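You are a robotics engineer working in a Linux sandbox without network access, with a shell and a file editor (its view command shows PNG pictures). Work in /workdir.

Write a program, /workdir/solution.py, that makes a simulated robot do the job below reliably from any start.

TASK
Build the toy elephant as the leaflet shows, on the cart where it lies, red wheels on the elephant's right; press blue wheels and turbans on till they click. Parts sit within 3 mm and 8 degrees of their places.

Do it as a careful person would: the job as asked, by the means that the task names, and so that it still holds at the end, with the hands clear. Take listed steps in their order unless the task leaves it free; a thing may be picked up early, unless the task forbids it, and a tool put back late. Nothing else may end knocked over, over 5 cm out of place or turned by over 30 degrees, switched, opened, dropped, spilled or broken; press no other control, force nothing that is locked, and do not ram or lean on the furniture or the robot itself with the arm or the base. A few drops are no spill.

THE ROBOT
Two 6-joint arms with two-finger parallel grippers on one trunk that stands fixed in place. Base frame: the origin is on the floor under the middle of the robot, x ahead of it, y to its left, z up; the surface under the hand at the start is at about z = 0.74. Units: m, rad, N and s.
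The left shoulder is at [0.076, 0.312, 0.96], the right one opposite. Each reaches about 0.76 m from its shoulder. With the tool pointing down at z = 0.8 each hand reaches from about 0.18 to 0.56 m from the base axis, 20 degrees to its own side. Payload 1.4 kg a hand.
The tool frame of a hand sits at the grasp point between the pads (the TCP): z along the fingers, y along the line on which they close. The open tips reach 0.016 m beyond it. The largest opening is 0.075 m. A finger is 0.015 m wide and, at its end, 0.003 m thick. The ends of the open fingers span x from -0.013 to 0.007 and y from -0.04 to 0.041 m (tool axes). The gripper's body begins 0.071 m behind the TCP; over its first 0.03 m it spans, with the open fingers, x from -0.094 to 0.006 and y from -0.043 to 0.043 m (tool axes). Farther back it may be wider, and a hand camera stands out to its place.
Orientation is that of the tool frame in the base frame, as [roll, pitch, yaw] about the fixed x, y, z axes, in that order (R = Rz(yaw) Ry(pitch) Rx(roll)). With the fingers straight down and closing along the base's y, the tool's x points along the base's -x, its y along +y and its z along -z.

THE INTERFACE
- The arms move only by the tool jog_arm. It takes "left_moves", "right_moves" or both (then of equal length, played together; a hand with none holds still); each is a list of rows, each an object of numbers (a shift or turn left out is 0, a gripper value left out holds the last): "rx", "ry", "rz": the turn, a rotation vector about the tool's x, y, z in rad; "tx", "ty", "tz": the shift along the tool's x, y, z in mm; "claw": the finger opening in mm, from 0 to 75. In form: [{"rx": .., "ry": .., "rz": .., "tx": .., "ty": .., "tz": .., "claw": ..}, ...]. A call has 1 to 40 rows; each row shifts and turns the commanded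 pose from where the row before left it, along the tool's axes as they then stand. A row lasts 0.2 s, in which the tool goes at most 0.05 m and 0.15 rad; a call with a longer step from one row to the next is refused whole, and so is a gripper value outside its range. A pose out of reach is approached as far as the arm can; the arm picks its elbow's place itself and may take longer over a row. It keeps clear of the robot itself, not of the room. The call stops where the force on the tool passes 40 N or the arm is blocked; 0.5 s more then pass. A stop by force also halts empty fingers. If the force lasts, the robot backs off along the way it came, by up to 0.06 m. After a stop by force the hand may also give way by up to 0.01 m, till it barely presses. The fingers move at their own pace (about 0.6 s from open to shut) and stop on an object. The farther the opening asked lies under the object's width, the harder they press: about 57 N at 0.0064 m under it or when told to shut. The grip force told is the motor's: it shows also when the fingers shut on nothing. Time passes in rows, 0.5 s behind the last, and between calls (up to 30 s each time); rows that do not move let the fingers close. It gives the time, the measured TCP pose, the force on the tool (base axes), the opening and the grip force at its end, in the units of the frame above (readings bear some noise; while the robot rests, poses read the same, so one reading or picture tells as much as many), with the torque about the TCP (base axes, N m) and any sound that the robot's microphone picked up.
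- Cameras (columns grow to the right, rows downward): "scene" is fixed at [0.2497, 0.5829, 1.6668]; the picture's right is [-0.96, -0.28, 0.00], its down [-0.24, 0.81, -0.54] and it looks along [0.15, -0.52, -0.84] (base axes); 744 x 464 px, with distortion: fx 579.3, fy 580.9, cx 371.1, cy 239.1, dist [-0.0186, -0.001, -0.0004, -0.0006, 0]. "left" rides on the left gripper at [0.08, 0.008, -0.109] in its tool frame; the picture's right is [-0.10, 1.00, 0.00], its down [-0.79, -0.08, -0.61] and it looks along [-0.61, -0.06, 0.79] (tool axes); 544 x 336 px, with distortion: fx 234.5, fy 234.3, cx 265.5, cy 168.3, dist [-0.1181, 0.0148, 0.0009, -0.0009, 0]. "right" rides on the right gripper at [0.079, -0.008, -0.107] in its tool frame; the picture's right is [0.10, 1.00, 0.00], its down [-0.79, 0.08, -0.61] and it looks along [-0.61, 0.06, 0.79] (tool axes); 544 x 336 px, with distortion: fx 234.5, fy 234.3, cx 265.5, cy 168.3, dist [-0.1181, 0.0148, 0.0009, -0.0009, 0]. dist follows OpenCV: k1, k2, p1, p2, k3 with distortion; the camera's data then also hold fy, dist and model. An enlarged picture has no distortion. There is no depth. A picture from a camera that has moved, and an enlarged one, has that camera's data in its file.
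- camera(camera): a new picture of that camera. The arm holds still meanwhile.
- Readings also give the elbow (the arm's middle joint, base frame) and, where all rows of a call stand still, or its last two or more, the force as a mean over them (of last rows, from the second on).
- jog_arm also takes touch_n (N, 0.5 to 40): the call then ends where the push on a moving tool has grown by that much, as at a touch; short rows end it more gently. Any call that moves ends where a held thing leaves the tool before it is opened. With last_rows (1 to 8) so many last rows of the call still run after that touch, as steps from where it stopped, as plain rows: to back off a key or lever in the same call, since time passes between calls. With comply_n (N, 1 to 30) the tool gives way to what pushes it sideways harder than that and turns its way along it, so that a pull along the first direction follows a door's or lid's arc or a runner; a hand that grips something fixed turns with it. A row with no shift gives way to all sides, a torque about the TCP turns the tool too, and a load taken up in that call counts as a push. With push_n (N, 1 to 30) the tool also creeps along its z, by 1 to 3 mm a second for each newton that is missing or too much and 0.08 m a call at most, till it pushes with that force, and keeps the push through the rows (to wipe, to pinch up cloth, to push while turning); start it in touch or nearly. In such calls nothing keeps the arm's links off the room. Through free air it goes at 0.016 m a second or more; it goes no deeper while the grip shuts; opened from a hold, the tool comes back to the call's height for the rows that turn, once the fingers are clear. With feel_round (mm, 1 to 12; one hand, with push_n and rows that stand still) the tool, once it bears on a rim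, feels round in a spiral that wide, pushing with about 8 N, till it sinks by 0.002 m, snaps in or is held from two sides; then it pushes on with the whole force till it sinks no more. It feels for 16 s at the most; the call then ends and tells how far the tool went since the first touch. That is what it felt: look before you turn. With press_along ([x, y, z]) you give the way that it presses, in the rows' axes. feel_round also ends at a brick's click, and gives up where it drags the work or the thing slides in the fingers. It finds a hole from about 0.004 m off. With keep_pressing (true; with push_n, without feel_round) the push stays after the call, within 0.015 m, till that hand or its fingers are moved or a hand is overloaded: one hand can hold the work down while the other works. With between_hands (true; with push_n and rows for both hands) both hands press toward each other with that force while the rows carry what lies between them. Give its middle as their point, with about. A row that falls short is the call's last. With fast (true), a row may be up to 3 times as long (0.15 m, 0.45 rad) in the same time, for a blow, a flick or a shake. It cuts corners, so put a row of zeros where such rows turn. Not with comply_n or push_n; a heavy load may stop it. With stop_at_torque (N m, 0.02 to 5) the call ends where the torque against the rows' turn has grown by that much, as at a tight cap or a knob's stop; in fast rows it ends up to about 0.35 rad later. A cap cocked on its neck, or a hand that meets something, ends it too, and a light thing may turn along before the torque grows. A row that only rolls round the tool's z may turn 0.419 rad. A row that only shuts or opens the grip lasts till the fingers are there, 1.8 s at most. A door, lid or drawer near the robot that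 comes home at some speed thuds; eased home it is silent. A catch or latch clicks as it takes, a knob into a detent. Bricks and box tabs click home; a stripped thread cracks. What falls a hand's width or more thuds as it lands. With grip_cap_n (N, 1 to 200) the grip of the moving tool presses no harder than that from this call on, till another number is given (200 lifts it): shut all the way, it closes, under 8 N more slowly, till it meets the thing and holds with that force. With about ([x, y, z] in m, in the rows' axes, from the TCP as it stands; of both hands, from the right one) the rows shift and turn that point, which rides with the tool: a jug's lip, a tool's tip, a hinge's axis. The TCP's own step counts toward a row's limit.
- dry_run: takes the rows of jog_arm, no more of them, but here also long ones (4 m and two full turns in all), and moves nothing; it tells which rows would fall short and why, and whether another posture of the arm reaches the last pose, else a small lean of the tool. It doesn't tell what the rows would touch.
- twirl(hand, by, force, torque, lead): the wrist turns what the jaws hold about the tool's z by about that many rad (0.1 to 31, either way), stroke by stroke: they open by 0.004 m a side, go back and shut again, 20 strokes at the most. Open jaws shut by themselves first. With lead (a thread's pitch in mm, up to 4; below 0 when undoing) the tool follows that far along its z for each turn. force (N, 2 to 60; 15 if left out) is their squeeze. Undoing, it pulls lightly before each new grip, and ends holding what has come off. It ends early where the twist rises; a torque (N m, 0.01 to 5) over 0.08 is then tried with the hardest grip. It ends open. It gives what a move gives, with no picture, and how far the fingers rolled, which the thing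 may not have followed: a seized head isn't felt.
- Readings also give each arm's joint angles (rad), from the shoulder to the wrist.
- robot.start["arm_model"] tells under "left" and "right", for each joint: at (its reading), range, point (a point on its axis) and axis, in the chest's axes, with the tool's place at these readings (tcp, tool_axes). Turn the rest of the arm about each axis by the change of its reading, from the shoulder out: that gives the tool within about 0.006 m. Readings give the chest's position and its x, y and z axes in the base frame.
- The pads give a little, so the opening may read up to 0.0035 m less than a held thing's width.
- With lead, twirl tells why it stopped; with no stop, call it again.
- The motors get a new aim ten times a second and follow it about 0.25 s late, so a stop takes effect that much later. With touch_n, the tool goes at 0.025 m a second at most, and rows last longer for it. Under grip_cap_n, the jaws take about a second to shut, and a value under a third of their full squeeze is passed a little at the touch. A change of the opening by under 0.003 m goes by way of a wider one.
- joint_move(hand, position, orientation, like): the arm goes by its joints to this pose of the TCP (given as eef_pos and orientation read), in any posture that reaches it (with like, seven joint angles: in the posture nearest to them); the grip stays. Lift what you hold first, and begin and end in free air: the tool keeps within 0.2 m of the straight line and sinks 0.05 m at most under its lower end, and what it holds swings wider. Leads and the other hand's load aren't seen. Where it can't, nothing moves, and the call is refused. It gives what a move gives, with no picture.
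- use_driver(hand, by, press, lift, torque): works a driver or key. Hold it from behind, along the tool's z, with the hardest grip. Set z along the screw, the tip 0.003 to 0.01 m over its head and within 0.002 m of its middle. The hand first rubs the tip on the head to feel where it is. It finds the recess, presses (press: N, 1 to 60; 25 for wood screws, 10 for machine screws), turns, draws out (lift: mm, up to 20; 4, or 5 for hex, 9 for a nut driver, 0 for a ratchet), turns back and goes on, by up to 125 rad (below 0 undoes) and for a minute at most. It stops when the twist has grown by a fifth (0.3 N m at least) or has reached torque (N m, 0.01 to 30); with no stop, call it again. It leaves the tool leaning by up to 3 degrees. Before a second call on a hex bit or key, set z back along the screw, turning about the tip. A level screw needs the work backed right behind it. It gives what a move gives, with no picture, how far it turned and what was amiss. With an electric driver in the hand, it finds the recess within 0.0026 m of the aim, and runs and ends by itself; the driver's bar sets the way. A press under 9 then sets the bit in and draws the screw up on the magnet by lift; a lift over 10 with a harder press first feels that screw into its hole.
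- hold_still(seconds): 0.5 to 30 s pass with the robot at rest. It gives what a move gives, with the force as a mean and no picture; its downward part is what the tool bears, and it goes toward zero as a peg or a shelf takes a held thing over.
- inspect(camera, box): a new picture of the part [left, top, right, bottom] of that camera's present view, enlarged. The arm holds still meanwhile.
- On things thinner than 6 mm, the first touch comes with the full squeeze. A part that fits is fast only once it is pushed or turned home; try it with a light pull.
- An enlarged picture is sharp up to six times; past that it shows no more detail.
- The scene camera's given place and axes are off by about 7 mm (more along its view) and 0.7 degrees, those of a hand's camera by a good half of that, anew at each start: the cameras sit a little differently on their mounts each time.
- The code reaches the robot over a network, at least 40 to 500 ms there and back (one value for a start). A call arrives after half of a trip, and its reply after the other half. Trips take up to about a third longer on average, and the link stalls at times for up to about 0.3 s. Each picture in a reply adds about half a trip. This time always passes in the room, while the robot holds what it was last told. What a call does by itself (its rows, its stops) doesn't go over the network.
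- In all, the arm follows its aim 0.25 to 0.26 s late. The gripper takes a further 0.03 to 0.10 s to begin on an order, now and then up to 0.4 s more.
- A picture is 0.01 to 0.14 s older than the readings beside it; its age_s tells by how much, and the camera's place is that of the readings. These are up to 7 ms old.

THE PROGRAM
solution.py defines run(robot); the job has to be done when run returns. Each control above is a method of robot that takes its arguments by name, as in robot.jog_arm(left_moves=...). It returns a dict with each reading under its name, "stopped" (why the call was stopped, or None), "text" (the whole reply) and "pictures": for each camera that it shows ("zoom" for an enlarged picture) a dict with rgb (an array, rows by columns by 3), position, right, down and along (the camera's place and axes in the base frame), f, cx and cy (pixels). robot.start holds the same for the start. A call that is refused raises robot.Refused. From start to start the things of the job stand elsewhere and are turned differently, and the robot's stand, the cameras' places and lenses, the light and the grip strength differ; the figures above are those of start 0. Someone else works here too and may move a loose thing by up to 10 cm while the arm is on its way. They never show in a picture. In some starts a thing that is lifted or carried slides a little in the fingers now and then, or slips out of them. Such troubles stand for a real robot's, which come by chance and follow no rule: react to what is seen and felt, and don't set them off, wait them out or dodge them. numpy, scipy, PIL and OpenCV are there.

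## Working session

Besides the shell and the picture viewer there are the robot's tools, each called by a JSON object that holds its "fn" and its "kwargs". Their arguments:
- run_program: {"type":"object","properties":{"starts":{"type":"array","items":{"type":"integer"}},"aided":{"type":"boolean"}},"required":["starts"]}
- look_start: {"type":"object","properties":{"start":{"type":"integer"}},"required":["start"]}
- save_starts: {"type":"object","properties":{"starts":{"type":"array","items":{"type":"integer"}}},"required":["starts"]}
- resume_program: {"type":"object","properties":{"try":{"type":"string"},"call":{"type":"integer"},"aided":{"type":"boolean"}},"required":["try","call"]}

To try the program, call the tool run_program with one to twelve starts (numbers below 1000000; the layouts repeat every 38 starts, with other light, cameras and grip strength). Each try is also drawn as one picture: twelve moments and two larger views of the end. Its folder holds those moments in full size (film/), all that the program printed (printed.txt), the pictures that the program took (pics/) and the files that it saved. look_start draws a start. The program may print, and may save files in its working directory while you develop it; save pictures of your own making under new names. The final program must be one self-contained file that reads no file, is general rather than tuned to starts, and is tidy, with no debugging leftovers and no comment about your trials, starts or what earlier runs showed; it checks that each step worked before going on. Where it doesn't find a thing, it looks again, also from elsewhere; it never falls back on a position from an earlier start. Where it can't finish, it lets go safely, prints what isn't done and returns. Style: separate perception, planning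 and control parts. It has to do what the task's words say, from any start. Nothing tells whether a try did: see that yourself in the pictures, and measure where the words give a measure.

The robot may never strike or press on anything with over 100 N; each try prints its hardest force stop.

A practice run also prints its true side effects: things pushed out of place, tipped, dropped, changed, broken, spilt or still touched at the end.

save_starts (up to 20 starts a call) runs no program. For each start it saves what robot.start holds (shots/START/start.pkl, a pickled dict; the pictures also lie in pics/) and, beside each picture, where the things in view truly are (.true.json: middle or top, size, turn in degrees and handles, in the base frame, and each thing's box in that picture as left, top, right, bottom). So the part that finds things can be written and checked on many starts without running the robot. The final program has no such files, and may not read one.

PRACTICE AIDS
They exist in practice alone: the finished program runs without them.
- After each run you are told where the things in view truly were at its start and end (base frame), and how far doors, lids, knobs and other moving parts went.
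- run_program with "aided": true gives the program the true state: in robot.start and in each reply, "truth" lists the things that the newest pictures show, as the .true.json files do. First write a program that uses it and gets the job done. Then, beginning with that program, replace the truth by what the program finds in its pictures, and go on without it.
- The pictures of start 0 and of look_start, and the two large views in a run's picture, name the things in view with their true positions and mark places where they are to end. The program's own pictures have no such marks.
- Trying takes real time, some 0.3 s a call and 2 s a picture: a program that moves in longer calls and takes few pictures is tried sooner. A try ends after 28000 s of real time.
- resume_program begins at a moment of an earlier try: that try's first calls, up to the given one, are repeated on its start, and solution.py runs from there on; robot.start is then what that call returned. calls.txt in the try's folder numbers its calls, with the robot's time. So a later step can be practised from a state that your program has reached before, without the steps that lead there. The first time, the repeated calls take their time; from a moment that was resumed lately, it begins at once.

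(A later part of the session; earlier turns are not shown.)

```bash
cd /workdir && ls -la . src dev && wc -l src/*.py
```

```text
.:
total 48
drwxr-xr-x  9 agent agent 4096 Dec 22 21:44 .
drwxr-xr-x 22 root  root  4096 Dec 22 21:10 ..
drwxr-xr-x  2 agent agent 4096 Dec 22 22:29 dev
drwxr-xr-x  2 agent agent 4096 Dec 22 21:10 pics
drwxr-xr-x 22 agent agent 4096 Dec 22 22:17 runs
drwxr-xr-x 22 agent agent 4096 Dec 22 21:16 shots
-rw-r--r--  1 agent agent 7263 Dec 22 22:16 solution.py
drwxr-xr-x  2 agent agent 4096 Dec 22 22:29 src
drwxr-xr-x  3 agent agent 4096 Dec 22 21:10 start0
drwxr-xr-x  4 agent agent 4096 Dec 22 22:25 tmp

dev:
total 136
drwxr-xr-x 2 agent agent 4096 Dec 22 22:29 .
drwxr-xr-x 9 agent agent 4096 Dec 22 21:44 ..
-rw-r--r-- 1 agent agent 7040 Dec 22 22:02 ba.py
-rw-r--r-- 1 agent agent 1463 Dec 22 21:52 ba0.py
-rw-r--r-- 1 agent agent  474 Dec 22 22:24 build.py
-rw-r--r-- 1 agent agent 7637 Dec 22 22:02 c_shapes.tpl
-rw-r--r-- 1 agent agent  455 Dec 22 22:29 ed.py
-rw-r--r-- 1 agent agent  466 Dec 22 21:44 fake.py
-rw-r--r-- 1 agent agent  867 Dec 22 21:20 leaf.py
-rw-r--r-- 1 agent agent  779 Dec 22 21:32 load.py
-rw-r--r-- 1 agent agent  512 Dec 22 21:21 log.py
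-rw-r--r-- 1 agent agent  842 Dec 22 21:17 mont.py
-rw-r--r-- 1 agent agent 2544 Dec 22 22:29 off.py
-rw-r--r-- 1 agent agent  821 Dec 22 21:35 pix.py
-rw-r--r-- 1 agent agent  931 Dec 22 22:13 plot.py
-rw-r--r-- 1 agent agent 2458 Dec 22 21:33 rect.py
-rw-r--r-- 1 agent agent 3160 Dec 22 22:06 shape.json
-rw-r--r-- 1 agent agent 1381 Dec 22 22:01 shp.py
-rw-r--r-- 1 agent agent 1283 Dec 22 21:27 simple_arm.py
-rw-r--r-- 1 agent agent  747 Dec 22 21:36 t1.py
-rw-r--r-- 1 agent agent 1540 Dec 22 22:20 t10.py
-rw-r--r-- 1 agent agent  822 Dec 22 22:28 t11.py
-rw-r--r-- 1 agent agent  713 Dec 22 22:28 t12.py
-rw-r--r-- 1 agent agent 1968 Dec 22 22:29 t13.py
-rw-r--r-- 1 agent agent  966 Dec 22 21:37 t2.py
-rw-r--r-- 1 agent agent 2206 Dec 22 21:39 t3.py
-rw-r--r-- 1 agent agent 2185 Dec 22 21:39 t4.py
-rw-r--r-- 1 agent agent  799 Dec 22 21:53 t5.py
-rw-r--r-- 1 agent agent 1022 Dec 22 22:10 t6.py
-rw-r--r-- 1 agent agent  527 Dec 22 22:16 t7.py
-rw-r--r-- 1 agent agent 1627 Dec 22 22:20 t8.py
-rw-r--r-- 1 agent agent  905 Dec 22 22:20 t9.py

src:
total 108
drwxr-xr-x 2 agent agent  4096 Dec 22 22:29 .
drwxr-xr-x 9 agent agent  4096 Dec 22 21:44 ..
-rw-r--r-- 1 agent agent  6238 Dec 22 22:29 a_geometry.py
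-rw-r--r-- 1 agent agent 10184 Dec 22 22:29 b_solids.py
-rw-r--r-- 1 agent agent 12658 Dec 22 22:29 c_shapes.py
-rw-r--r-- 1 agent agent 14105 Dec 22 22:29 d_vision.py
-rw-r--r-- 1 agent agent  9835 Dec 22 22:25 e_belief.py
-rw-r--r-- 1 agent agent 14080 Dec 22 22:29 f_world.py
-rw-r--r-- 1 agent agent 19132 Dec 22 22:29 g_plan.py
  175 src/a_geometry.py
  219 src/b_solids.py
  221 src/c_shapes.py
  269 src/d_vision.py
  228 src/e_belief.py
  285 src/f_world.py
  348 src/g_plan.py
 1745 total
```

```bash
cd /workdir && cat src/a_geometry.py src/b_solids.py
```

```text
"""Builds the toy elephant on its cart with two arms.

Perception lays the edges of the kit's known shapes on the pictures and keeps one belief about the cameras, the
arms' errors and the parts. Planning picks grips, regrasps and paths that are in reach and clear. Control moves
the soft arms by that belief, and the builder checks each step of the leaflet before it takes the next.
"""
from functools import cache, cached_property
from itertools import product

import cv2
import numpy as np
from scipy.spatial import ConvexHull, cKDTree
from scipy.spatial.transform import Rotation

# ======================================================================
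# Geometry and kinematics (lengths in mm, angles in rad)
# ======================================================================

X, Y, Z = np.eye(3)
DEG = np.pi / 180
TABLE = 740.0
HANDS = ("left", "right")
SIDE = {"left": 1.0, "right": -1.0}


def unit(v):
    v = np.asarray(v, float)
    return v / np.maximum(np.linalg.norm(v, axis=-1, keepdims=True), 1e-12)


def norm(v):
    return float(np.linalg.norm(v))


def wrap(angle):
    return (angle + np.pi) % (2 * np.pi) - np.pi


def rot(vector):
    return cv2.Rodrigues(np.asarray(vector, float))[0]


def rotvec(R):
    return Rotation.from_matrix(R).as_rotvec()


def pose(p=(0, 0, 0), R=None):
    T = np.eye(4)
    T[:3, 3] = p
    if R is not None:
        T[:3, :3] = R
    return T


def turn(vector, about=(0, 0, 0)):
    R = rot(vector)
    return pose(about - R @ np.asarray(about, float), R)


def inv(T):
    return pose(-T[:3, :3].T @ T[:3, 3], T[:3, :3].T)


def apply(T, points):
    return np.asarray(points, float) @ T[:3, :3].T + T[:3, 3]


def shifted(T, shift):
    return pose(shift) @ T


def nudged(T, step):
    """T moved by step[:3] and turned by step[3:] about its own origin, in the parent's axes."""
    return pose(T[:3, 3] + step[:3], rot(step[3:]) @ T[:3, :3])


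def gap(A, B):
    """The step that nudges B onto A."""
    return np.r_[A[:3, 3] - B[:3, 3], rotvec(A[:3, :3] @ B[:3, :3].T)]


def tool_axes(along, camera_side):
    """Tool orientation with the fingers pointing `along` and the camera toward `camera_side`."""
    z = unit(along)
    x = unit(camera_side - z * (z @ camera_side))
    return np.column_stack([x, np.cross(z, x), z])


def pointing(along):
    """Some orientation whose z axis lies along this direction."""
    return tool_axes(along, X if abs(unit(along)[0]) < 0.9 else Z)


def rz(a):
    c, s = np.cos(a), np.sin(a)
    return np.array([[c, -s, 0], [s, c, 0], [0, 0, 1.0]])


def ry(a):
    c, s = np.cos(a), np.sin(a)
    return np.array([[c, 0, s], [0, 1.0, 0], [-s, 0, c]])


def rx(a):
    c, s = np.cos(a), np.sin(a)
    return np.array([[1.0, 0, 0], [0, c, -s], [0, s, c]])


class Kinematics:
    """Closed-form kinematics of one arm; six joint angles, as read without the idle third one."""

    LOW = np.array([-2.583, -1.535, 0.5, -1.535, 0.035, -2.059])
    HIGH = np.array([3.019, 2.059, 3.054, 1.535, 3.106, 2.059])
    UPPER, FORE, FORE_BEND = 264.0, np.hypot(245, 60), np.arctan2(60, 245)
    WRIST, REACH, OFFSET = 74.0, 166.3, 44.0
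    FLANGE = np.array([[0, 0, 1.0], [0, 1, 0], [-1, 0, 0]])

    def __init__(self, hand):
        self.side = SIDE[hand]
        self.base = np.array([60.0, 300 * self.side, 960])

    def chain(self, q):
        """Tool pose, a point on each joint's axis, and the axes."""
        s = self.side
        R1 = rz(-s * q[0])
        shoulder = self.base + 20 * R1[:, 0]
        elbow = shoulder + self.UPPER * (R1 @ ry(q[1]))[:, 2]
        pitch = q[1] + q[2] - np.pi / 2
        fore = elbow + self.FORE * (R1 @ ry(pitch - self.FORE_BEND))[:, 0]
        R4 = R1 @ ry(pitch + q[3])
        wrist = fore + self.WRIST * R4[:, 0]
        R = R4 @ rz(s * (q[4] - np.pi / 2)) @ rx(-s * q[5]) @ self.FLANGE
        T = pose(wrist + self.REACH * R[:, 2] + self.OFFSET * R[:, 0], R)
        points = np.array([self.base, shoulder, elbow, fore, wrist, wrist])
        axes = np.array([-s * Z, R1[:, 1], R1[:, 1], R1[:, 1], s * R4[:, 2], -s * R[:, 2]])
        return T, points, axes

    def forward(self, q):
        return self.chain(q)[0]

    def jacobian(self, q):
        T, points, axes = self.chain(q)
        return np.vstack([np.cross(axes, T[:3, 3] - points).T, axes.T])

    def gravity(self, q):
        """The torque (N m) that the arm's own weight puts on each joint."""
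        T, points, axes = self.chain(q)
        centres = np.array([points[1:3].mean(0), points[2:4].mean(0), *(points[4] + np.outer((0, 35, 85), T[:3, 2]))])
        weights = np.outer((1.47, 0.98, 0.47, 0.4, 0.5), -9.81e-3 * Z)
        return np.array([axes[j] @ np.cross(centres - points[j], weights)[max(j - 1, 0):].sum(0) for j in range(6)])

    def inverse(self, T):
        """Joint angles for one tool pose or many; the arm comes out straight where a pose is too far."""
        s = self.side
        w = T[..., :3, 3] - self.REACH * T[..., :3, 2] - self.OFFSET * T[..., :3, 0] - self.base
        yaw = np.arctan2(w[..., 1], w[..., 0])
        cos, sin = np.cos(yaw)[..., None], np.sin(yaw)[..., None]
        ahead, aside = cos * T[..., 0, :3] + sin * T[..., 1, :3], cos * T[..., 1, :3] - sin * T[..., 0, :3]
        pitch = np.arctan2(-T[..., 2, 2], ahead[..., 2])
        swing = np.arcsin(np.clip(aside[..., 2], -1, 1))
        roll = np.arctan2(aside[..., 0], aside[..., 1])
        r = np.hypot(w[..., 0], w[..., 1]) - 20 - self.WRIST * np.cos(pitch)
        h = w[..., 2] + self.WRIST * np.sin(pitch)
        bend = np.arccos(np.clip((r * r + h * h - self.UPPER ** 2 - self.FORE ** 2) / (2 * self.UPPER * self.FORE), -1, 1))
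        shoulder = np.arctan2(r, h) - np.arctan2(self.FORE * np.sin(bend), self.UPPER + self.FORE * np.cos(bend))
        elbow = bend + self.FORE_BEND
        wrist = wrap(pitch - shoulder - elbow + np.pi / 2)
        return np.stack([-s * yaw, shoulder, elbow, wrist, np.pi / 2 + s * swing, -s * roll], -1)

    def margin(self, q):
        """How far the joints stay inside their ranges; below 0 the pose is out of reach."""
        return np.minimum(q - self.LOW, self.HIGH - q).min(-1)

    def limited(self, q, margin):
        return np.clip(q, self.LOW + margin, self.HIGH - margin)


# ======================================================================
# Solids: ray casting, edges and surface points
# ======================================================================

PAINTS = {
    "table": (110, 105, 96), "pine": (250, 220, 175), "beech": (250, 220, 160), "brown": (160, 115, 70),
    "red": (215, 35, 30), "blue": (35, 80, 175), "yellow": (240, 195, 35), "orange": (240, 110, 35),
    "pink": (240, 135, 170), "green": (30, 115, 55), "grey": (170, 180, 190), "white": (240, 232, 215),
    "black": (48, 48, 50),
}
PAINT = {name: i for i, name in enumerate(PAINTS)}
COLOURS = np.array(list(PAINTS.values()), float)
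CREASE = np.cos(32 * DEG)


def evenly(first, last, step):
    return np.linspace(first, last, int(np.ceil(abs(last - first) / step)) + 1)


def spread(A, B, step):
    """Evenly spaced points on the segments from A to B, with their directions."""
    length = np.linalg.norm(B - A, axis=1)
    ends = np.cumsum(length)
    if not len(ends) or ends[-1] < 1e-6:
        return np.zeros((0, 3)), np.zeros((0, 3))
    count = int(ends[-1] / step) + 1
    at = (np.arange(count) + 0.487) * ends[-1] / count
    i = np.searchsorted(ends, at)
    way = (B - A)[i] / length[i, None]
    return B[i] - way * (ends[i] - at)[:, None], way


class Solid:
    """A body with its own axes T in a part's frame. hit(), edges() and surface() work in its own axes."""

    def bound(self, points, T):
        self.T = np.eye(4) if T is None else T
        self.corners = apply(self.T, points)
        self.centre = (self.corners.min(0) + self.corners.max(0)) / 2
        self.radius = np.linalg.norm(self.corners - self.centre, axis=1).max() + 0.3


class Prism(Solid):
    """Outlines in the xy plane (the first is the rim, the others holes), drawn out from z0 to z1."""

    def __init__(self, loops, z0, z1, paint, T=None):
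        loops = [np.asarray(loop, float) for loop in loops]
        self.A = np.vstack(loops)
        self.E = np.vstack([np.roll(loop, -1, 0) - loop for loop in loops])
        self.before = np.vstack([loop - np.roll(loop, 1, 0) for loop in loops])
        self.sharp = (unit(self.E) * unit(self.before)).sum(1) < CREASE
        self.walls = unit(np.c_[self.E[:, 1], -self.E[:, 0], np.zeros(len(self.E))])
        self.z0, self.z1, self.paint = min(z0, z1), max(z0, z1), PAINT[paint]
        self.low, self.high = (np.c_[self.A, np.full(len(self.A), z)] for z in (self.z0, self.z1))
        self.bound(np.vstack([self.low, self.high]), T)

    def hit(self, eye, rays):
        E, w = self.E, self.A - eye[:2]
        scale = 1 / (rays[:, :2] @ np.array([E[:, 1], -E[:, 0]]) + 1e-15)
        t = (w[:, 0] * E[:, 1] - w[:, 1] * E[:, 0]) * scale
        s = (rays[:, :2] @ np.array([-w[:, 1], w[:, 0]])) * scale
        crosses = (s >= 0) & (s < 1)
        caps = (np.array([self.z0, self.z1]) - eye[2]) / (rays[:, 2:] + 1e-15)
        first, last = np.maximum(caps.min(1), 0)[:, None], caps.max(1)[:, None]
        crosses &= t > first
        on_cap = (crosses.sum(1) % 2 == 1) & (first[:, 0] > 0)
        t = np.where(crosses & (t < last), t, np.inf)
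        wall = t.argmin(1)
        depth = np.where(on_cap, first[:, 0], t[np.arange(len(t)), wall])
        return depth, np.where(on_cap[:, None], Z, self.walls[wall]), np.full(len(t), self.paint)

    def edges(self, eye, step):
        w = self.A - eye[:2]
        facing = [w[:, 0] * e[:, 1] > w[:, 1] * e[:, 0] for e in (self.E, self.before)]
        upright = self.sharp | (facing[0] != facing[1])
        E = np.c_[self.E, np.zeros(len(w))]
        return spread(np.vstack([self.low, self.high, self.low[upright]]),
                      np.vstack([self.low + E, self.high + E, self.high[upright]]), step)

    def surface(self, step):
        rim = np.vstack([self.low, spread(self.low, self.low + np.c_[self.E, np.zeros(len(self.E))], step)[0]])
        walls = [rim + height * Z for height in evenly(0, self.z1 - self.z0, step)]
        cap = np.array(list(product(*(evenly(a.min(), a.max(), step) for a in self.A.T), [self.z1])))
        eye = np.array([0.01, 0.02, 1e5])
        cap = cap[np.isfinite(self.hit(eye, unit(cap - eye))[0])]
        return np.vstack([*walls, cap])


class Lathe(Solid):
    """A profile of (radius, z[, paint from here on]) turned about z."""

    def __init__(self, profile, T=None):
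        self.r, self.z = (np.array([p[i] for p in profile], float) for i in (0, 1))
        paints = []
        for i, p in enumerate(profile[:-1]):
            paints.append(PAINT[p[2]] if len(p) > 2 else paints[-1])
            if abs(self.z[i + 1] - self.z[i]) < 0.045:
                self.z[i + 1] = self.z[i] + 0.008
        self.paints = np.array(paints)
        dr, dz = np.diff(self.r), np.diff(self.z)
        self.slope = dr / dz
        self.normals = unit(np.c_[dz, -dr])
        bent = (self.normals[1:] * self.normals[:-1]).sum(1) < CREASE
        self.sharp = np.r_[True, bent | (np.diff(self.paints) != 0), True]
        ring = circle(0, 0, 1, 16)
        self.bound(np.vstack([np.c_[r * ring, np.full(16, z)] for r, z in zip(self.r, self.z)]), T)

    def hit(self, eye, rays):
        near = -(rays @ eye)
        start = eye + rays * near[:, None]
        radius = self.r[:-1] + self.slope * (start[:, 2:] - self.z[:-1])
        rate = self.slope * rays[:, 2:]
        a = 1 - rays[:, 2:] ** 2 - rate ** 2 + 1e-15
        b = (start[:, :2] * rays[:, :2]).sum(1)[:, None] - rate * radius
        root = b * b - a * ((start[:, :2] ** 2).sum(1)[:, None] - radius ** 2)
        real, root = root > 0, np.sqrt(np.abs(root))
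        best = np.full(a.shape, np.inf)
        for t in ((-b - root) / a, (-b + root) / a):
            z = start[:, 2:] + t * rays[:, 2:]
            best = np.where(real & ((z - self.z[:-1]) * (z - self.z[1:]) <= 0) & (t < best), t, best)
        band = best.argmin(1)
        t = best[np.arange(len(best)), band]
        out = unit(start[:, :2] + np.minimum(t, 1e4)[:, None] * rays[:, :2])
        return t + near, np.c_[out * self.normals[band, :1], self.normals[band, 1]], self.paints[band]

    def edges(self, eye, step):
        counts = (2 * np.pi * self.r / step).astype(int)
        i = np.repeat(np.arange(len(counts)), counts)
        angle = 2 * np.pi * (np.arange(len(i)) + 0.3) / counts[i]
        c, s = np.cos(angle), np.sin(angle)
        toward = np.c_[c * eye[0] + s * eye[1] - self.r[i], eye[2] - self.z[i]]
        facing = [(toward * self.normals[np.clip(j, 0, len(self.normals) - 1)]).sum(1) > 0 for j in (i - 1, i)]
        keep = self.sharp[i] | (facing[0] != facing[1])
        rings = np.c_[self.r[i] * c, self.r[i] * s, self.z[i]][keep], np.c_[-s, c, 0 * c][keep]
        grazing = (self.r[:-1] + self.slope * (eye[2] - self.z[:-1])) / (np.hypot(*eye[:2]) + 1e-9)
        j = np.flatnonzero(np.abs(grazing) < 1)
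        angle = np.arctan2(eye[1], eye[0]) + np.r_[np.arccos(grazing[j]), -np.arccos(grazing[j])]
        A, B = (np.c_[self.r[k] * np.cos(angle), self.r[k] * np.sin(angle), self.z[k]]
                for k in (np.r_[j, j], np.r_[j, j] + 1))
        sides = spread(A, B, step)
        return np.vstack([rings[0], sides[0]]), np.vstack([rings[1], sides[1]])

    def surface(self, step):
        line = np.c_[self.r, 0 * self.r, self.z]
        line = np.vstack([line[self.sharp], spread(line[:-1], line[1:], step)[0]])
        rings = [(circle(0, 0, r, int(6 * r / step) + 3), z) for r, _, z in line]
        return np.vstack([np.c_[ring, np.full(len(ring), z)] for ring, z in rings])


class Hull(Solid):
    """The convex hull of some points; plans keep `padding` more room around it."""

    def __init__(self, points, paint="black", padding=0):
        points = np.asarray(points, float)
        hull = ConvexHull(points)
        faces = hull.equations
        self.planes = faces[np.unique(faces.round(4), axis=0, return_index=True)[1]]
        seams = [(f, g, *np.delete(hull.simplices[f], k)) for f, row in enumerate(hull.neighbors)
                 for k, g in enumerate(row) if f < g and faces[f, :3] @ faces[g, :3] < 0.99999]
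        f, g, a, b = np.array(seams).T
        self.beside, self.A, self.B = (faces[f], faces[g]), points[a], points[b]
        self.paint, self.padding = PAINT[paint], padding
        self.bound(points[hull.vertices], None)

    def hit(self, eye, rays):
        rate = rays @ self.planes[:, :3].T + 1e-15
        t = -(self.planes @ np.r_[eye, 1]) / rate
        entry = np.where(rate < 0, t, 0)
        depth = entry.max(1)
        inside = (depth > 0) & (depth < np.where(rate > 0, t, np.inf).min(1))
        return np.where(inside, depth, np.inf), self.planes[entry.argmax(1), :3], np.full(len(t), self.paint)

    def edges(self, eye, step):
        rim = (self.beside[0] @ np.r_[eye, 1] > 0) != (self.beside[1] @ np.r_[eye, 1] > 0)
        return spread(self.A[rim], self.B[rim], step)

    def surface(self, step):
        return np.vstack([self.corners, spread(self.A, self.B, step)[0]])

    @cached_property
    def samples(self):
        return self.surface(25)

    def distance(self, points):
        """A lower bound of each point's distance; below 0 inside."""
        return (points @ self.planes[:, :3].T + self.planes[:, 3]).max(1)


def circle(x, y, r, sides=24):
    a = 2 * np.pi * (np.arange(sides) + 0.5) / sides
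    return np.c_[x + r * np.cos(a), y + r * np.sin(a)]


def oblong(x, y, length, width):
    return np.array([[-1, -1], [1, -1], [1, 1], [-1, 1]]) * [length / 2, width / 2] + [x, y]


def block(x, y, length, width, z0, z1, paint, holes=()):
    return Prism([oblong(x, y, length, width), *holes], z0, z1, paint)


def cutout(loops, y0, y1, paint):
    """Outlines in the xz plane, drawn out along y."""
    return Prism(loops, -y0, -y1, paint, pose(R=rx(np.pi / 2)))


def box_corners(low, high):
    return np.array(list(product(*zip(low, high))), float)


def rod(start, end, radius, paint="black", padding=4):
    ring = np.c_[circle(0, 0, radius, 8), np.zeros(8)] @ pointing(np.subtract(end, start)).T
    return Hull(np.vstack([ring + start, ring + end]), paint, padding)


def surface_points(shape, step):
    return np.vstack([apply(solid.T, solid.surface(step)) for solid in shape])
```

```bash
cd /workdir && cat src/c_shapes.py
```

```text
# ======================================================================
# The kit: shapes of the parts and of the holders screwed to the table
# ======================================================================

def holder_shapes():
    """The cradle and the three racks, measured from the middle of the cradle's foot."""
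    cradle = [block(0, 0, 134.1, 59.4, 0, 39, "brown")]
    for side in (-1, 1):
        cradle += [block(0, 34.2 * side, 59.6, 11.5, 0, 48.4, "brown"),
                   block(0, 49.8 * side, 59.6, 20, 0, 5.3, "brown")]
    axle_rack = [block(-75, 200.1, 139.8, 111.8, 0, 11.5, "brown",
                       [oblong(x, 238, 42.6, 15.1) for x in (-115, -35)])]
    for x in (-115, -35):
        fork = [(-11.9, 12), (11.9, 12), (11.9, 29.8), (5.8, 29.8), (5.8, 22), (-5.8, 22), (-5.8, 29.8), (-11.9, 29.8)]
        axle_rack.append(cutout([np.add(fork, (x, 0))], 178.1, 188, "brown"))
    wheel_rack = [block(-75.1, -150, 139.8, 39.8, 0, 11.5, "brown",
                        [oblong(x, -150, 42.6, 15.1) for x in (-115, -35)])]
    ear_rack = [block(100.1, -215.2, 35.8, 149.8, 0, 15.4, "brown",
                      [oblong(100, -187, 8.4, 80), circle(100, -270.4, 5.1)])]
    return cradle, axle_rack, wheel_rack, ear_rack


def cart_shape():
    holes = [oblong(33.2 * end, 0, 27.8, 29.7) for end in (-1, 1)]
    holes += [circle(113.1 * end, 0, 10.2) for end in (-1, 1)]
    shape = [block(0, 0, 256, 59.8, 39, 47.4, "pine"), block(0, 0, 256, 59.8, 47.4, 53.1, "pine", holes)]
    for x in (-80.1, 80.1):
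        shape.append(cutout([oblong(x, 30.2, 25.5, 22), circle(x, 27.8, 6.6, 16)], -29.9, 29.9, "pine"))
        shape.append(cutout([circle(x, 27.8, 6.8, 16)], -28.8, 28.8, "pine"))
        shape.append(cutout([circle(x, 27.8, 5.7, 16)], -28.9, 28.9, "black"))
    return shape


def wheel_shape(paint, hub):
    face = [(11.9, 6.5, "yellow"), (16, 6.5, paint), (22.1, 6.5), (23.7, 4.9)]
    back = [(23.7, 4.9), (22.1, 6.5), (16, 6.5, "yellow"), (11.9, 6.5, paint), (hub, 6.5), (hub, -6.5)]
    return Lathe([(hub, -6.5, paint)] + [(r, -z, *rest) for r, z, *rest in face] + back)


def axle_shape():
    return [wheel_shape("red", 5.2),
            Lathe([(0, -6.5, "beech"), (5.2, -6.5), (5.2, 68.7), (3.5, 70.7), (3.5, 81), (2.6, 82.5), (0, 82.5)])]


def figure_shape(paint, peg):
    body = [(0, 0, paint), (8, 0), (8.8, 1), (8.8, 14.6, "yellow"), (8.8, 17.8, paint), (8.8, 20.8),
            (7.4, 25.5), (5.1, 28.5)]
    head = [(7.9 * np.cos(a), 35.7 + 7.9 * np.sin(a), "beech") for a in np.arange(-54, 91, 18) * DEG]
    if peg:
        head = head[:-2] + [(3.2, 43.3), (3.2, 46.5), (2.3, 47.4), (0, 47.4)]
    return [Lathe(body + head)]


def turban_shape():
    return [Lathe([(0, 5, "orange"), (3.2, 5), (3.2, 0), (8.6, 0), (10.4, 2.5), (10.4, 4.8, "white"),
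                   (10.4, 7.4, "orange"), (10.4, 10.4), (8, 13.5), (4, 15.6), (0, 16)])]


def parasol_shape():
    return [Lathe([(0, 0, "beech"), (3, 0), (4, 1), (4, 70)]),
            Lathe([(0, 70, "yellow"), (27.9, 70), (27.9, 74.1, "orange"), (19.8, 82.1), (17, 83.5),
                   (7, 88), (7, 100), (4.5, 102.7), (0, 102.7)])]


def elephant_shape():
    """Its origin lies on the ground between the feet; the trunk points along +x."""
    side = [(-45.7, 0), (-20.4, 0), (-20.4, 24), (-17.1, 29.5), (-12, 31.4), (12, 31.4), (17.1, 29.5), (20.4, 24), (20.4, 0),
            (45.7, 0), (45.7, 43), (49, 45.9), (64, 47.9), (70, 52.7), (72.5, 50), (72.2, 30), (74.6, 24),
            (81, 18.5), (87, 18), (94.2, 24), (95.5, 28), (90.5, 29.2), (86.5, 27.2), (84.3, 31),
            (84, 38), (93.3, 77), (91, 83), (84.4, 94), (81, 98.9), (74, 101.5), (54.1, 101.5),
            (54.1, 77.3), (46.1, 77.3), (46.1, 101.5), (38.3, 99.6), (32.4, 87.4), (-37, 87.4), (-42.5, 85.5),
            (-49.9, 74), (-53.7, 67), (-45.7, 34)]
    peg = np.vstack([np.c_[oblong(-4, 0, width, width), np.full(4, z)]
                     for width, z in ((9.1, 87), (9.1, 100.4), (6.8, 101.9))])
    tusk = [(62.3, 62.1), (66.2, 54.6), (80, 51.7), (89.8, 57.5), (77.9, 57.6)]
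    return [cutout([side], -13.9, 13.9, "grey"), Hull(peg, "beech"), cutout([tusk], -14.1, 14.1, "white"),
            cutout([circle(74.1, 81.8, 4.3, 12)], -14.1, 14.1, "white"),
            cutout([circle(74.1, 81.8, 2.1, 12)], -14.2, 14.2, "black")]


def ears_shape():
    half = [(14.9, 26.4), (14.9, 8.8), (21, 0), (31, 0), (38.5, 7), (42.3, 17), (45, 30), (46, 40),
            (42.9, 47.5), (36, 51.6), (29, 54.1), (21, 51.9), (10, 49.2), (4, 49.5)]
    return [cutout([half + [(-x, z) for x, z in half[::-1]]], -3.4, 3.4, "pink")]


def saddle_shape():
    half = [(14.7, 34.4), (14.7, 0), (19.5, 0), (19.5, 34.4)]
    walls = [Prism([np.multiply(half, (side, 1))], -26.9, 26.9, "red", pose(R=np.column_stack([Y, Z, X])))
             for side in (-1, 1)]
    return [block(0, 0, 53.8, 39, 34.4, 39.2, "red", [oblong(0, 0, 9.8, 9.8)])] + walls


def seat_shape():
    holes = [circle(-22.5, 0, 9.4), circle(22.5, 0, 9.4), circle(0, 0, 4.3, 16)]
    return [block(0, 0, 69.6, 33.7, 0, 8, "yellow", [oblong(0, 0, 10.4, 10.4)]),
            block(0, 0, 69.6, 33.7, 8, 9.7, "yellow"), block(0, 0, 69.6, 33.7, 9.7, 21.4, "yellow", holes)]


def finger_shape(side):
    """One finger in the tool's axes, its pad on the plane y = 0: the tip, the root and the slide."""
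    tip = [(5, 0, 16), (5.8, 1.9, 16), (-6.3, 0, 16), (-6.3, 1.9, 16), (6.5, 0, 14), (6.4, 2.5, 14)]
    neck = [(6, 0.7, -10), (6.5, 6.4, -10), (-28.5, 0.5, -10), (-29, 6.5, -10)]
    root = [(6.5, 3.6, -50), (7.4, 21.7, -50), (-69, 3.8, -50), (-69, 23.6, -50)]
    slide = box_corners((-94, 2, -67), (5, 23, -50))
    return [Hull(np.multiply(points, (1, side, 1)), padding=padding)
            for points, padding in ((tip + neck, 0), (neck + root, 0), (slide, 3))]


def hand_shape(side):
    """The palm, the motors behind it and the camera on its rod, in the tool's axes."""
    camera = apply(pose((80, 8 * side, -109), ry(-37.5 * DEG)), box_corners((-16, -16, -27), (16, 16, -1)))
    return [*PALM, rod((-44, 0, -90), (-44, 0, -198), 33), Hull(camera, padding=4), rod((-30, 0, -110), (88, 8 * side, -122), 9)]


PALM = [Hull(box_corners((-94, -43, -92), (6, 43, -64)), padding=3)]
HAND_EXTREMES = np.array([(5.5, 0, 16), (-6.3, 0, 16), (105, 0, -118), (93, 0, -100),
                          *product((-94, 5), (-25, 25), [-50]), *product((-94, 5), (-43, 43), [-64]), (-44, 0, -200)])
FINGERS = {side: finger_shape(side) for side in (-1, 1)}
LINKS = [[rod(-30 * Z, (length + 30) * Z, radius, paint)] for length, radius, paint in
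         ((Kinematics.UPPER, 42, "white"), (Kinematics.FORE, 42, "white"), (Kinematics.WRIST, 40, "black"))]
TRUNK = Hull(box_corners((-200, -360, 0), (110, 360, 900)))
LEAFLET = Hull([(x, y, z) for x, z in ((258, 0), (386, 270), (450, 0)) for y in (-205, 225)], "white")
NEIGHBOURS = [Hull(box_corners(*box)) for box in (
    ((-115, -470, 0), (-55, -408, 22)), ((-190, -800, 0), (300, -445, 66)), ((-190, 445, 0), (300, 800, 50)))]
WORK_AREA = np.array([(-240, -440), (340, 430)])
SPARE_AREA = np.array([(-170, -340), (210, 340)])


class Kind:
    """What is known of one sort of part.

    turns: how many turns about its z leave it looking the same (ROUND for a turned part).
    rests: the directions that point down when it lies on the table, the usual one first.
    pinches: (point, closing axis, width, cost) for each way that the fingers may close on it.
    """

    def __init__(self, name, shape, paints, turns, rests, pinches):
        self.name, self.shape, self.pinches = name, shape, pinches
        self.paints = [PAINT[paint] for paint in paints.split()]
        self.round = turns == ROUND
        self.symmetries = np.array([pose(R=rz(2 * np.pi * i / turns)) for i in range(turns)])
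        self.points = surface_points(shape, 3)
        self.hulls = [Hull(solid.corners) for solid in shape]
        self.centre = (self.points.min(0) + self.points.max(0)) / 2
        if self.round:
            self.centre[:2] = 0
        self.radius = np.linalg.norm(self.points - self.centre, axis=1).max()
        self.rests = [self.resting(unit(down)) for down in rests]

    def resting(self, down):
        """Its pose on the table with its centre over the origin, and the angle after which that pose repeats."""
        R = np.eye(3) if down[2] < -0.999 else pointing(-down).T
        period = 2 * np.pi / (len(self.symmetries) if abs(down[2]) > 0.999 else 1)
        return pose(np.r_[-(R @ self.centre)[:2], -(self.points @ R[2]).min()], R), period


ROUND = 24
FIGURE_PINCHES = [(18 * Z, X, 17.6, 0), (9 * Z, X, 17.6, 0.3)]
CART = Kind("cart", cart_shape(), "pine", 2, [], [])
AXLE = Kind("axle", axle_shape(), "red", ROUND, [(0.966, 0, 0.26), -Z],
            [(16 * X, Z, 13, 0), (-3 * Z, X, 47.4, 2.5), (25 * Z, X, 10.4, 1)])
WHEEL = Kind("wheel", [wheel_shape("blue", 3.8)], "blue", ROUND, [-Z, X],
             [(z * Z, X, 47.4, cost) for z, cost in ((0, 0), (2, 0.1), (-2, 0.1), (3.5, 0.4), (-3.5, 0.4))])
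ELEPHANT = Kind("elephant", elephant_shape(), "grey", 1, [-Z, Y, -Y],
                [((15, 0, 68), Y, 27.8, 0), ((-20, 0, 68), Y, 27.8, 1), ((65, 0, 78), Y, 27.8, 1),
                 ((-4, 0, 95), X, 9.1, 2), ((33, 0, 10), X, 25.3, 2)])
EARS = Kind("ears", ears_shape(), "pink", 2, [Y],
            [((0, 0, 40), Y, 6.8, 0), ((28, 0, 40), Y, 6.8, 0), ((36, 0, 34), Y, 6.8, 0.2),
             ((30, 0, 17), X, 27.5, 1), ((28, 0, 27), Z, 54, 1)])
SADDLE = Kind("saddle", saddle_shape(), "red", 2, [-Z, Z, Y, X],
              [(30 * Z, Y, 39, 0), (36 * Z, X, 53.8, 0.8), (12 * Z, Y, 39, 1), ((0, 17, 20), X, 53.8, 1)])
SEAT = Kind("seat", seat_shape(), "yellow", 2, [-Z, Z, Y, X],
            [(13 * Z, Y, 33.7, 0), ((20, 0, 13), Y, 33.7, 0.8), (11 * Z, Z, 21.4, 1), (13 * Z, X, 69.6, 2)])
RIDER = Kind("rider", figure_shape("blue", True), "blue", ROUND, [-Z, X], FIGURE_PINCHES)
GUARD = Kind("guard", figure_shape("green", False), "green", ROUND, [-Z, X], FIGURE_PINCHES)
TURBAN = Kind("turban", turban_shape(), "orange", ROUND, [-Z, X, Z], [(7 * Z, X, 20.8, 0), (8.5 * Z, X, 20.8, 0.4)])
PARASOL = Kind("parasol", parasol_shape(), "orange yellow", ROUND, [(0.777, 0, 0.629), (0.945, 0, -0.327)],
               [(26 * Z, X, 8, 0), (48 * Z, X, 8, 0), (72 * Z, X, 55.8, 0.5), (95 * Z, X, 14, 0.3)])
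LOOSE_KINDS = (PARASOL, ELEPHANT, SADDLE, SEAT, RIDER, RIDER, GUARD, GUARD, TURBAN, TURBAN)

ACROSS = rx(np.pi / 2)
RACKED = [(AXLE, pose((x, 238, 27.6), ACROSS)) for x in (-115, -35)]
RACKED += [(WHEEL, pose((x, -150, 27.6), ACROSS)) for x in (-115, -35)]
RACKED += [(EARS, pose((100, -187, 4), rz(np.pi / 2)))]


class Site:
    """A place in the toy: a part of this kind belongs at the pose T on the part at the site `base`.

    It goes in along `way`, by `depth` from where its point `lead` could first touch (both in its own axes).
    `play` is how far (mm, degrees) it can shift there, and `clicks` says that it has to be pressed home.
    """

    def __init__(self, name, kind, base, T, depth, play, way=-Z, lead=0, clicks=False):
        self.name, self.kind, self.base, self.T = name, kind, base, T
        self.depth, self.play, self.way, self.lead, self.clicks = depth, play, way, lead * Z, clicks


def leaflet_steps():
    """The sites in the leaflet's order. The elephant faces the robot, which puts the red wheels on its right."""
    ends = (("front", -1), ("rear", 1))
    axles = [Site(f"{end} axle", AXLE, None, pose((80.1 * s, 38, 27.6), ACROSS), 74.5, (0.6, 0.5), Z, 82.5)
             for end, s in ends]
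    wheels = [Site(f"{end} blue wheel", WHEEL, axle, pose(76 * Z), 13, (0.3, 1), lead=-6.5, clicks=True)
              for (end, _), axle in zip(ends, axles)]
    elephant = Site("elephant", ELEPHANT, None, pose(47.6 * Z, rz(np.pi)), 6, (0.7, 0.6))
    ears = Site("ears", EARS, elephant, pose((50.1, 0, 51.2), rz(np.pi / 2)), 50, (0.6, 1.5), lead=26.4)
    saddle = Site("saddle", SADDLE, elephant, pose((-4, 0, 53.5)), 35, (0.4, 1), lead=15)
    seat = Site("seat", SEAT, elephant, pose((-4, 0, 93.3)), 9, (0.4, 2))
    riders = [Site(f"{end} rider", RIDER, seat, pose((-22.5 * s, 0, 9.9)), 12, (0.4, 0.7)) for end, s in ends[::-1]]
    turbans = [Site(f"{end} turban", TURBAN, rider, pose(42 * Z), 6, (0.3, 2), clicks=True)
               for (end, _), rider in zip(ends[::-1], riders)]
    parasol = Site("parasol", PARASOL, seat, pose(9.9 * Z), 12, (0.3, 2))
    guards = [Site(f"{end} guard", GUARD, None, pose((113.1 * s, 0, 47.6)), 6, (0.5, 0.7)) for end, s in ends[::-1]]
    return [*axles, *wheels, elephant, ears, saddle, seat, *riders, *turbans, parasol, *guards]


SITES = leaflet_steps()
```

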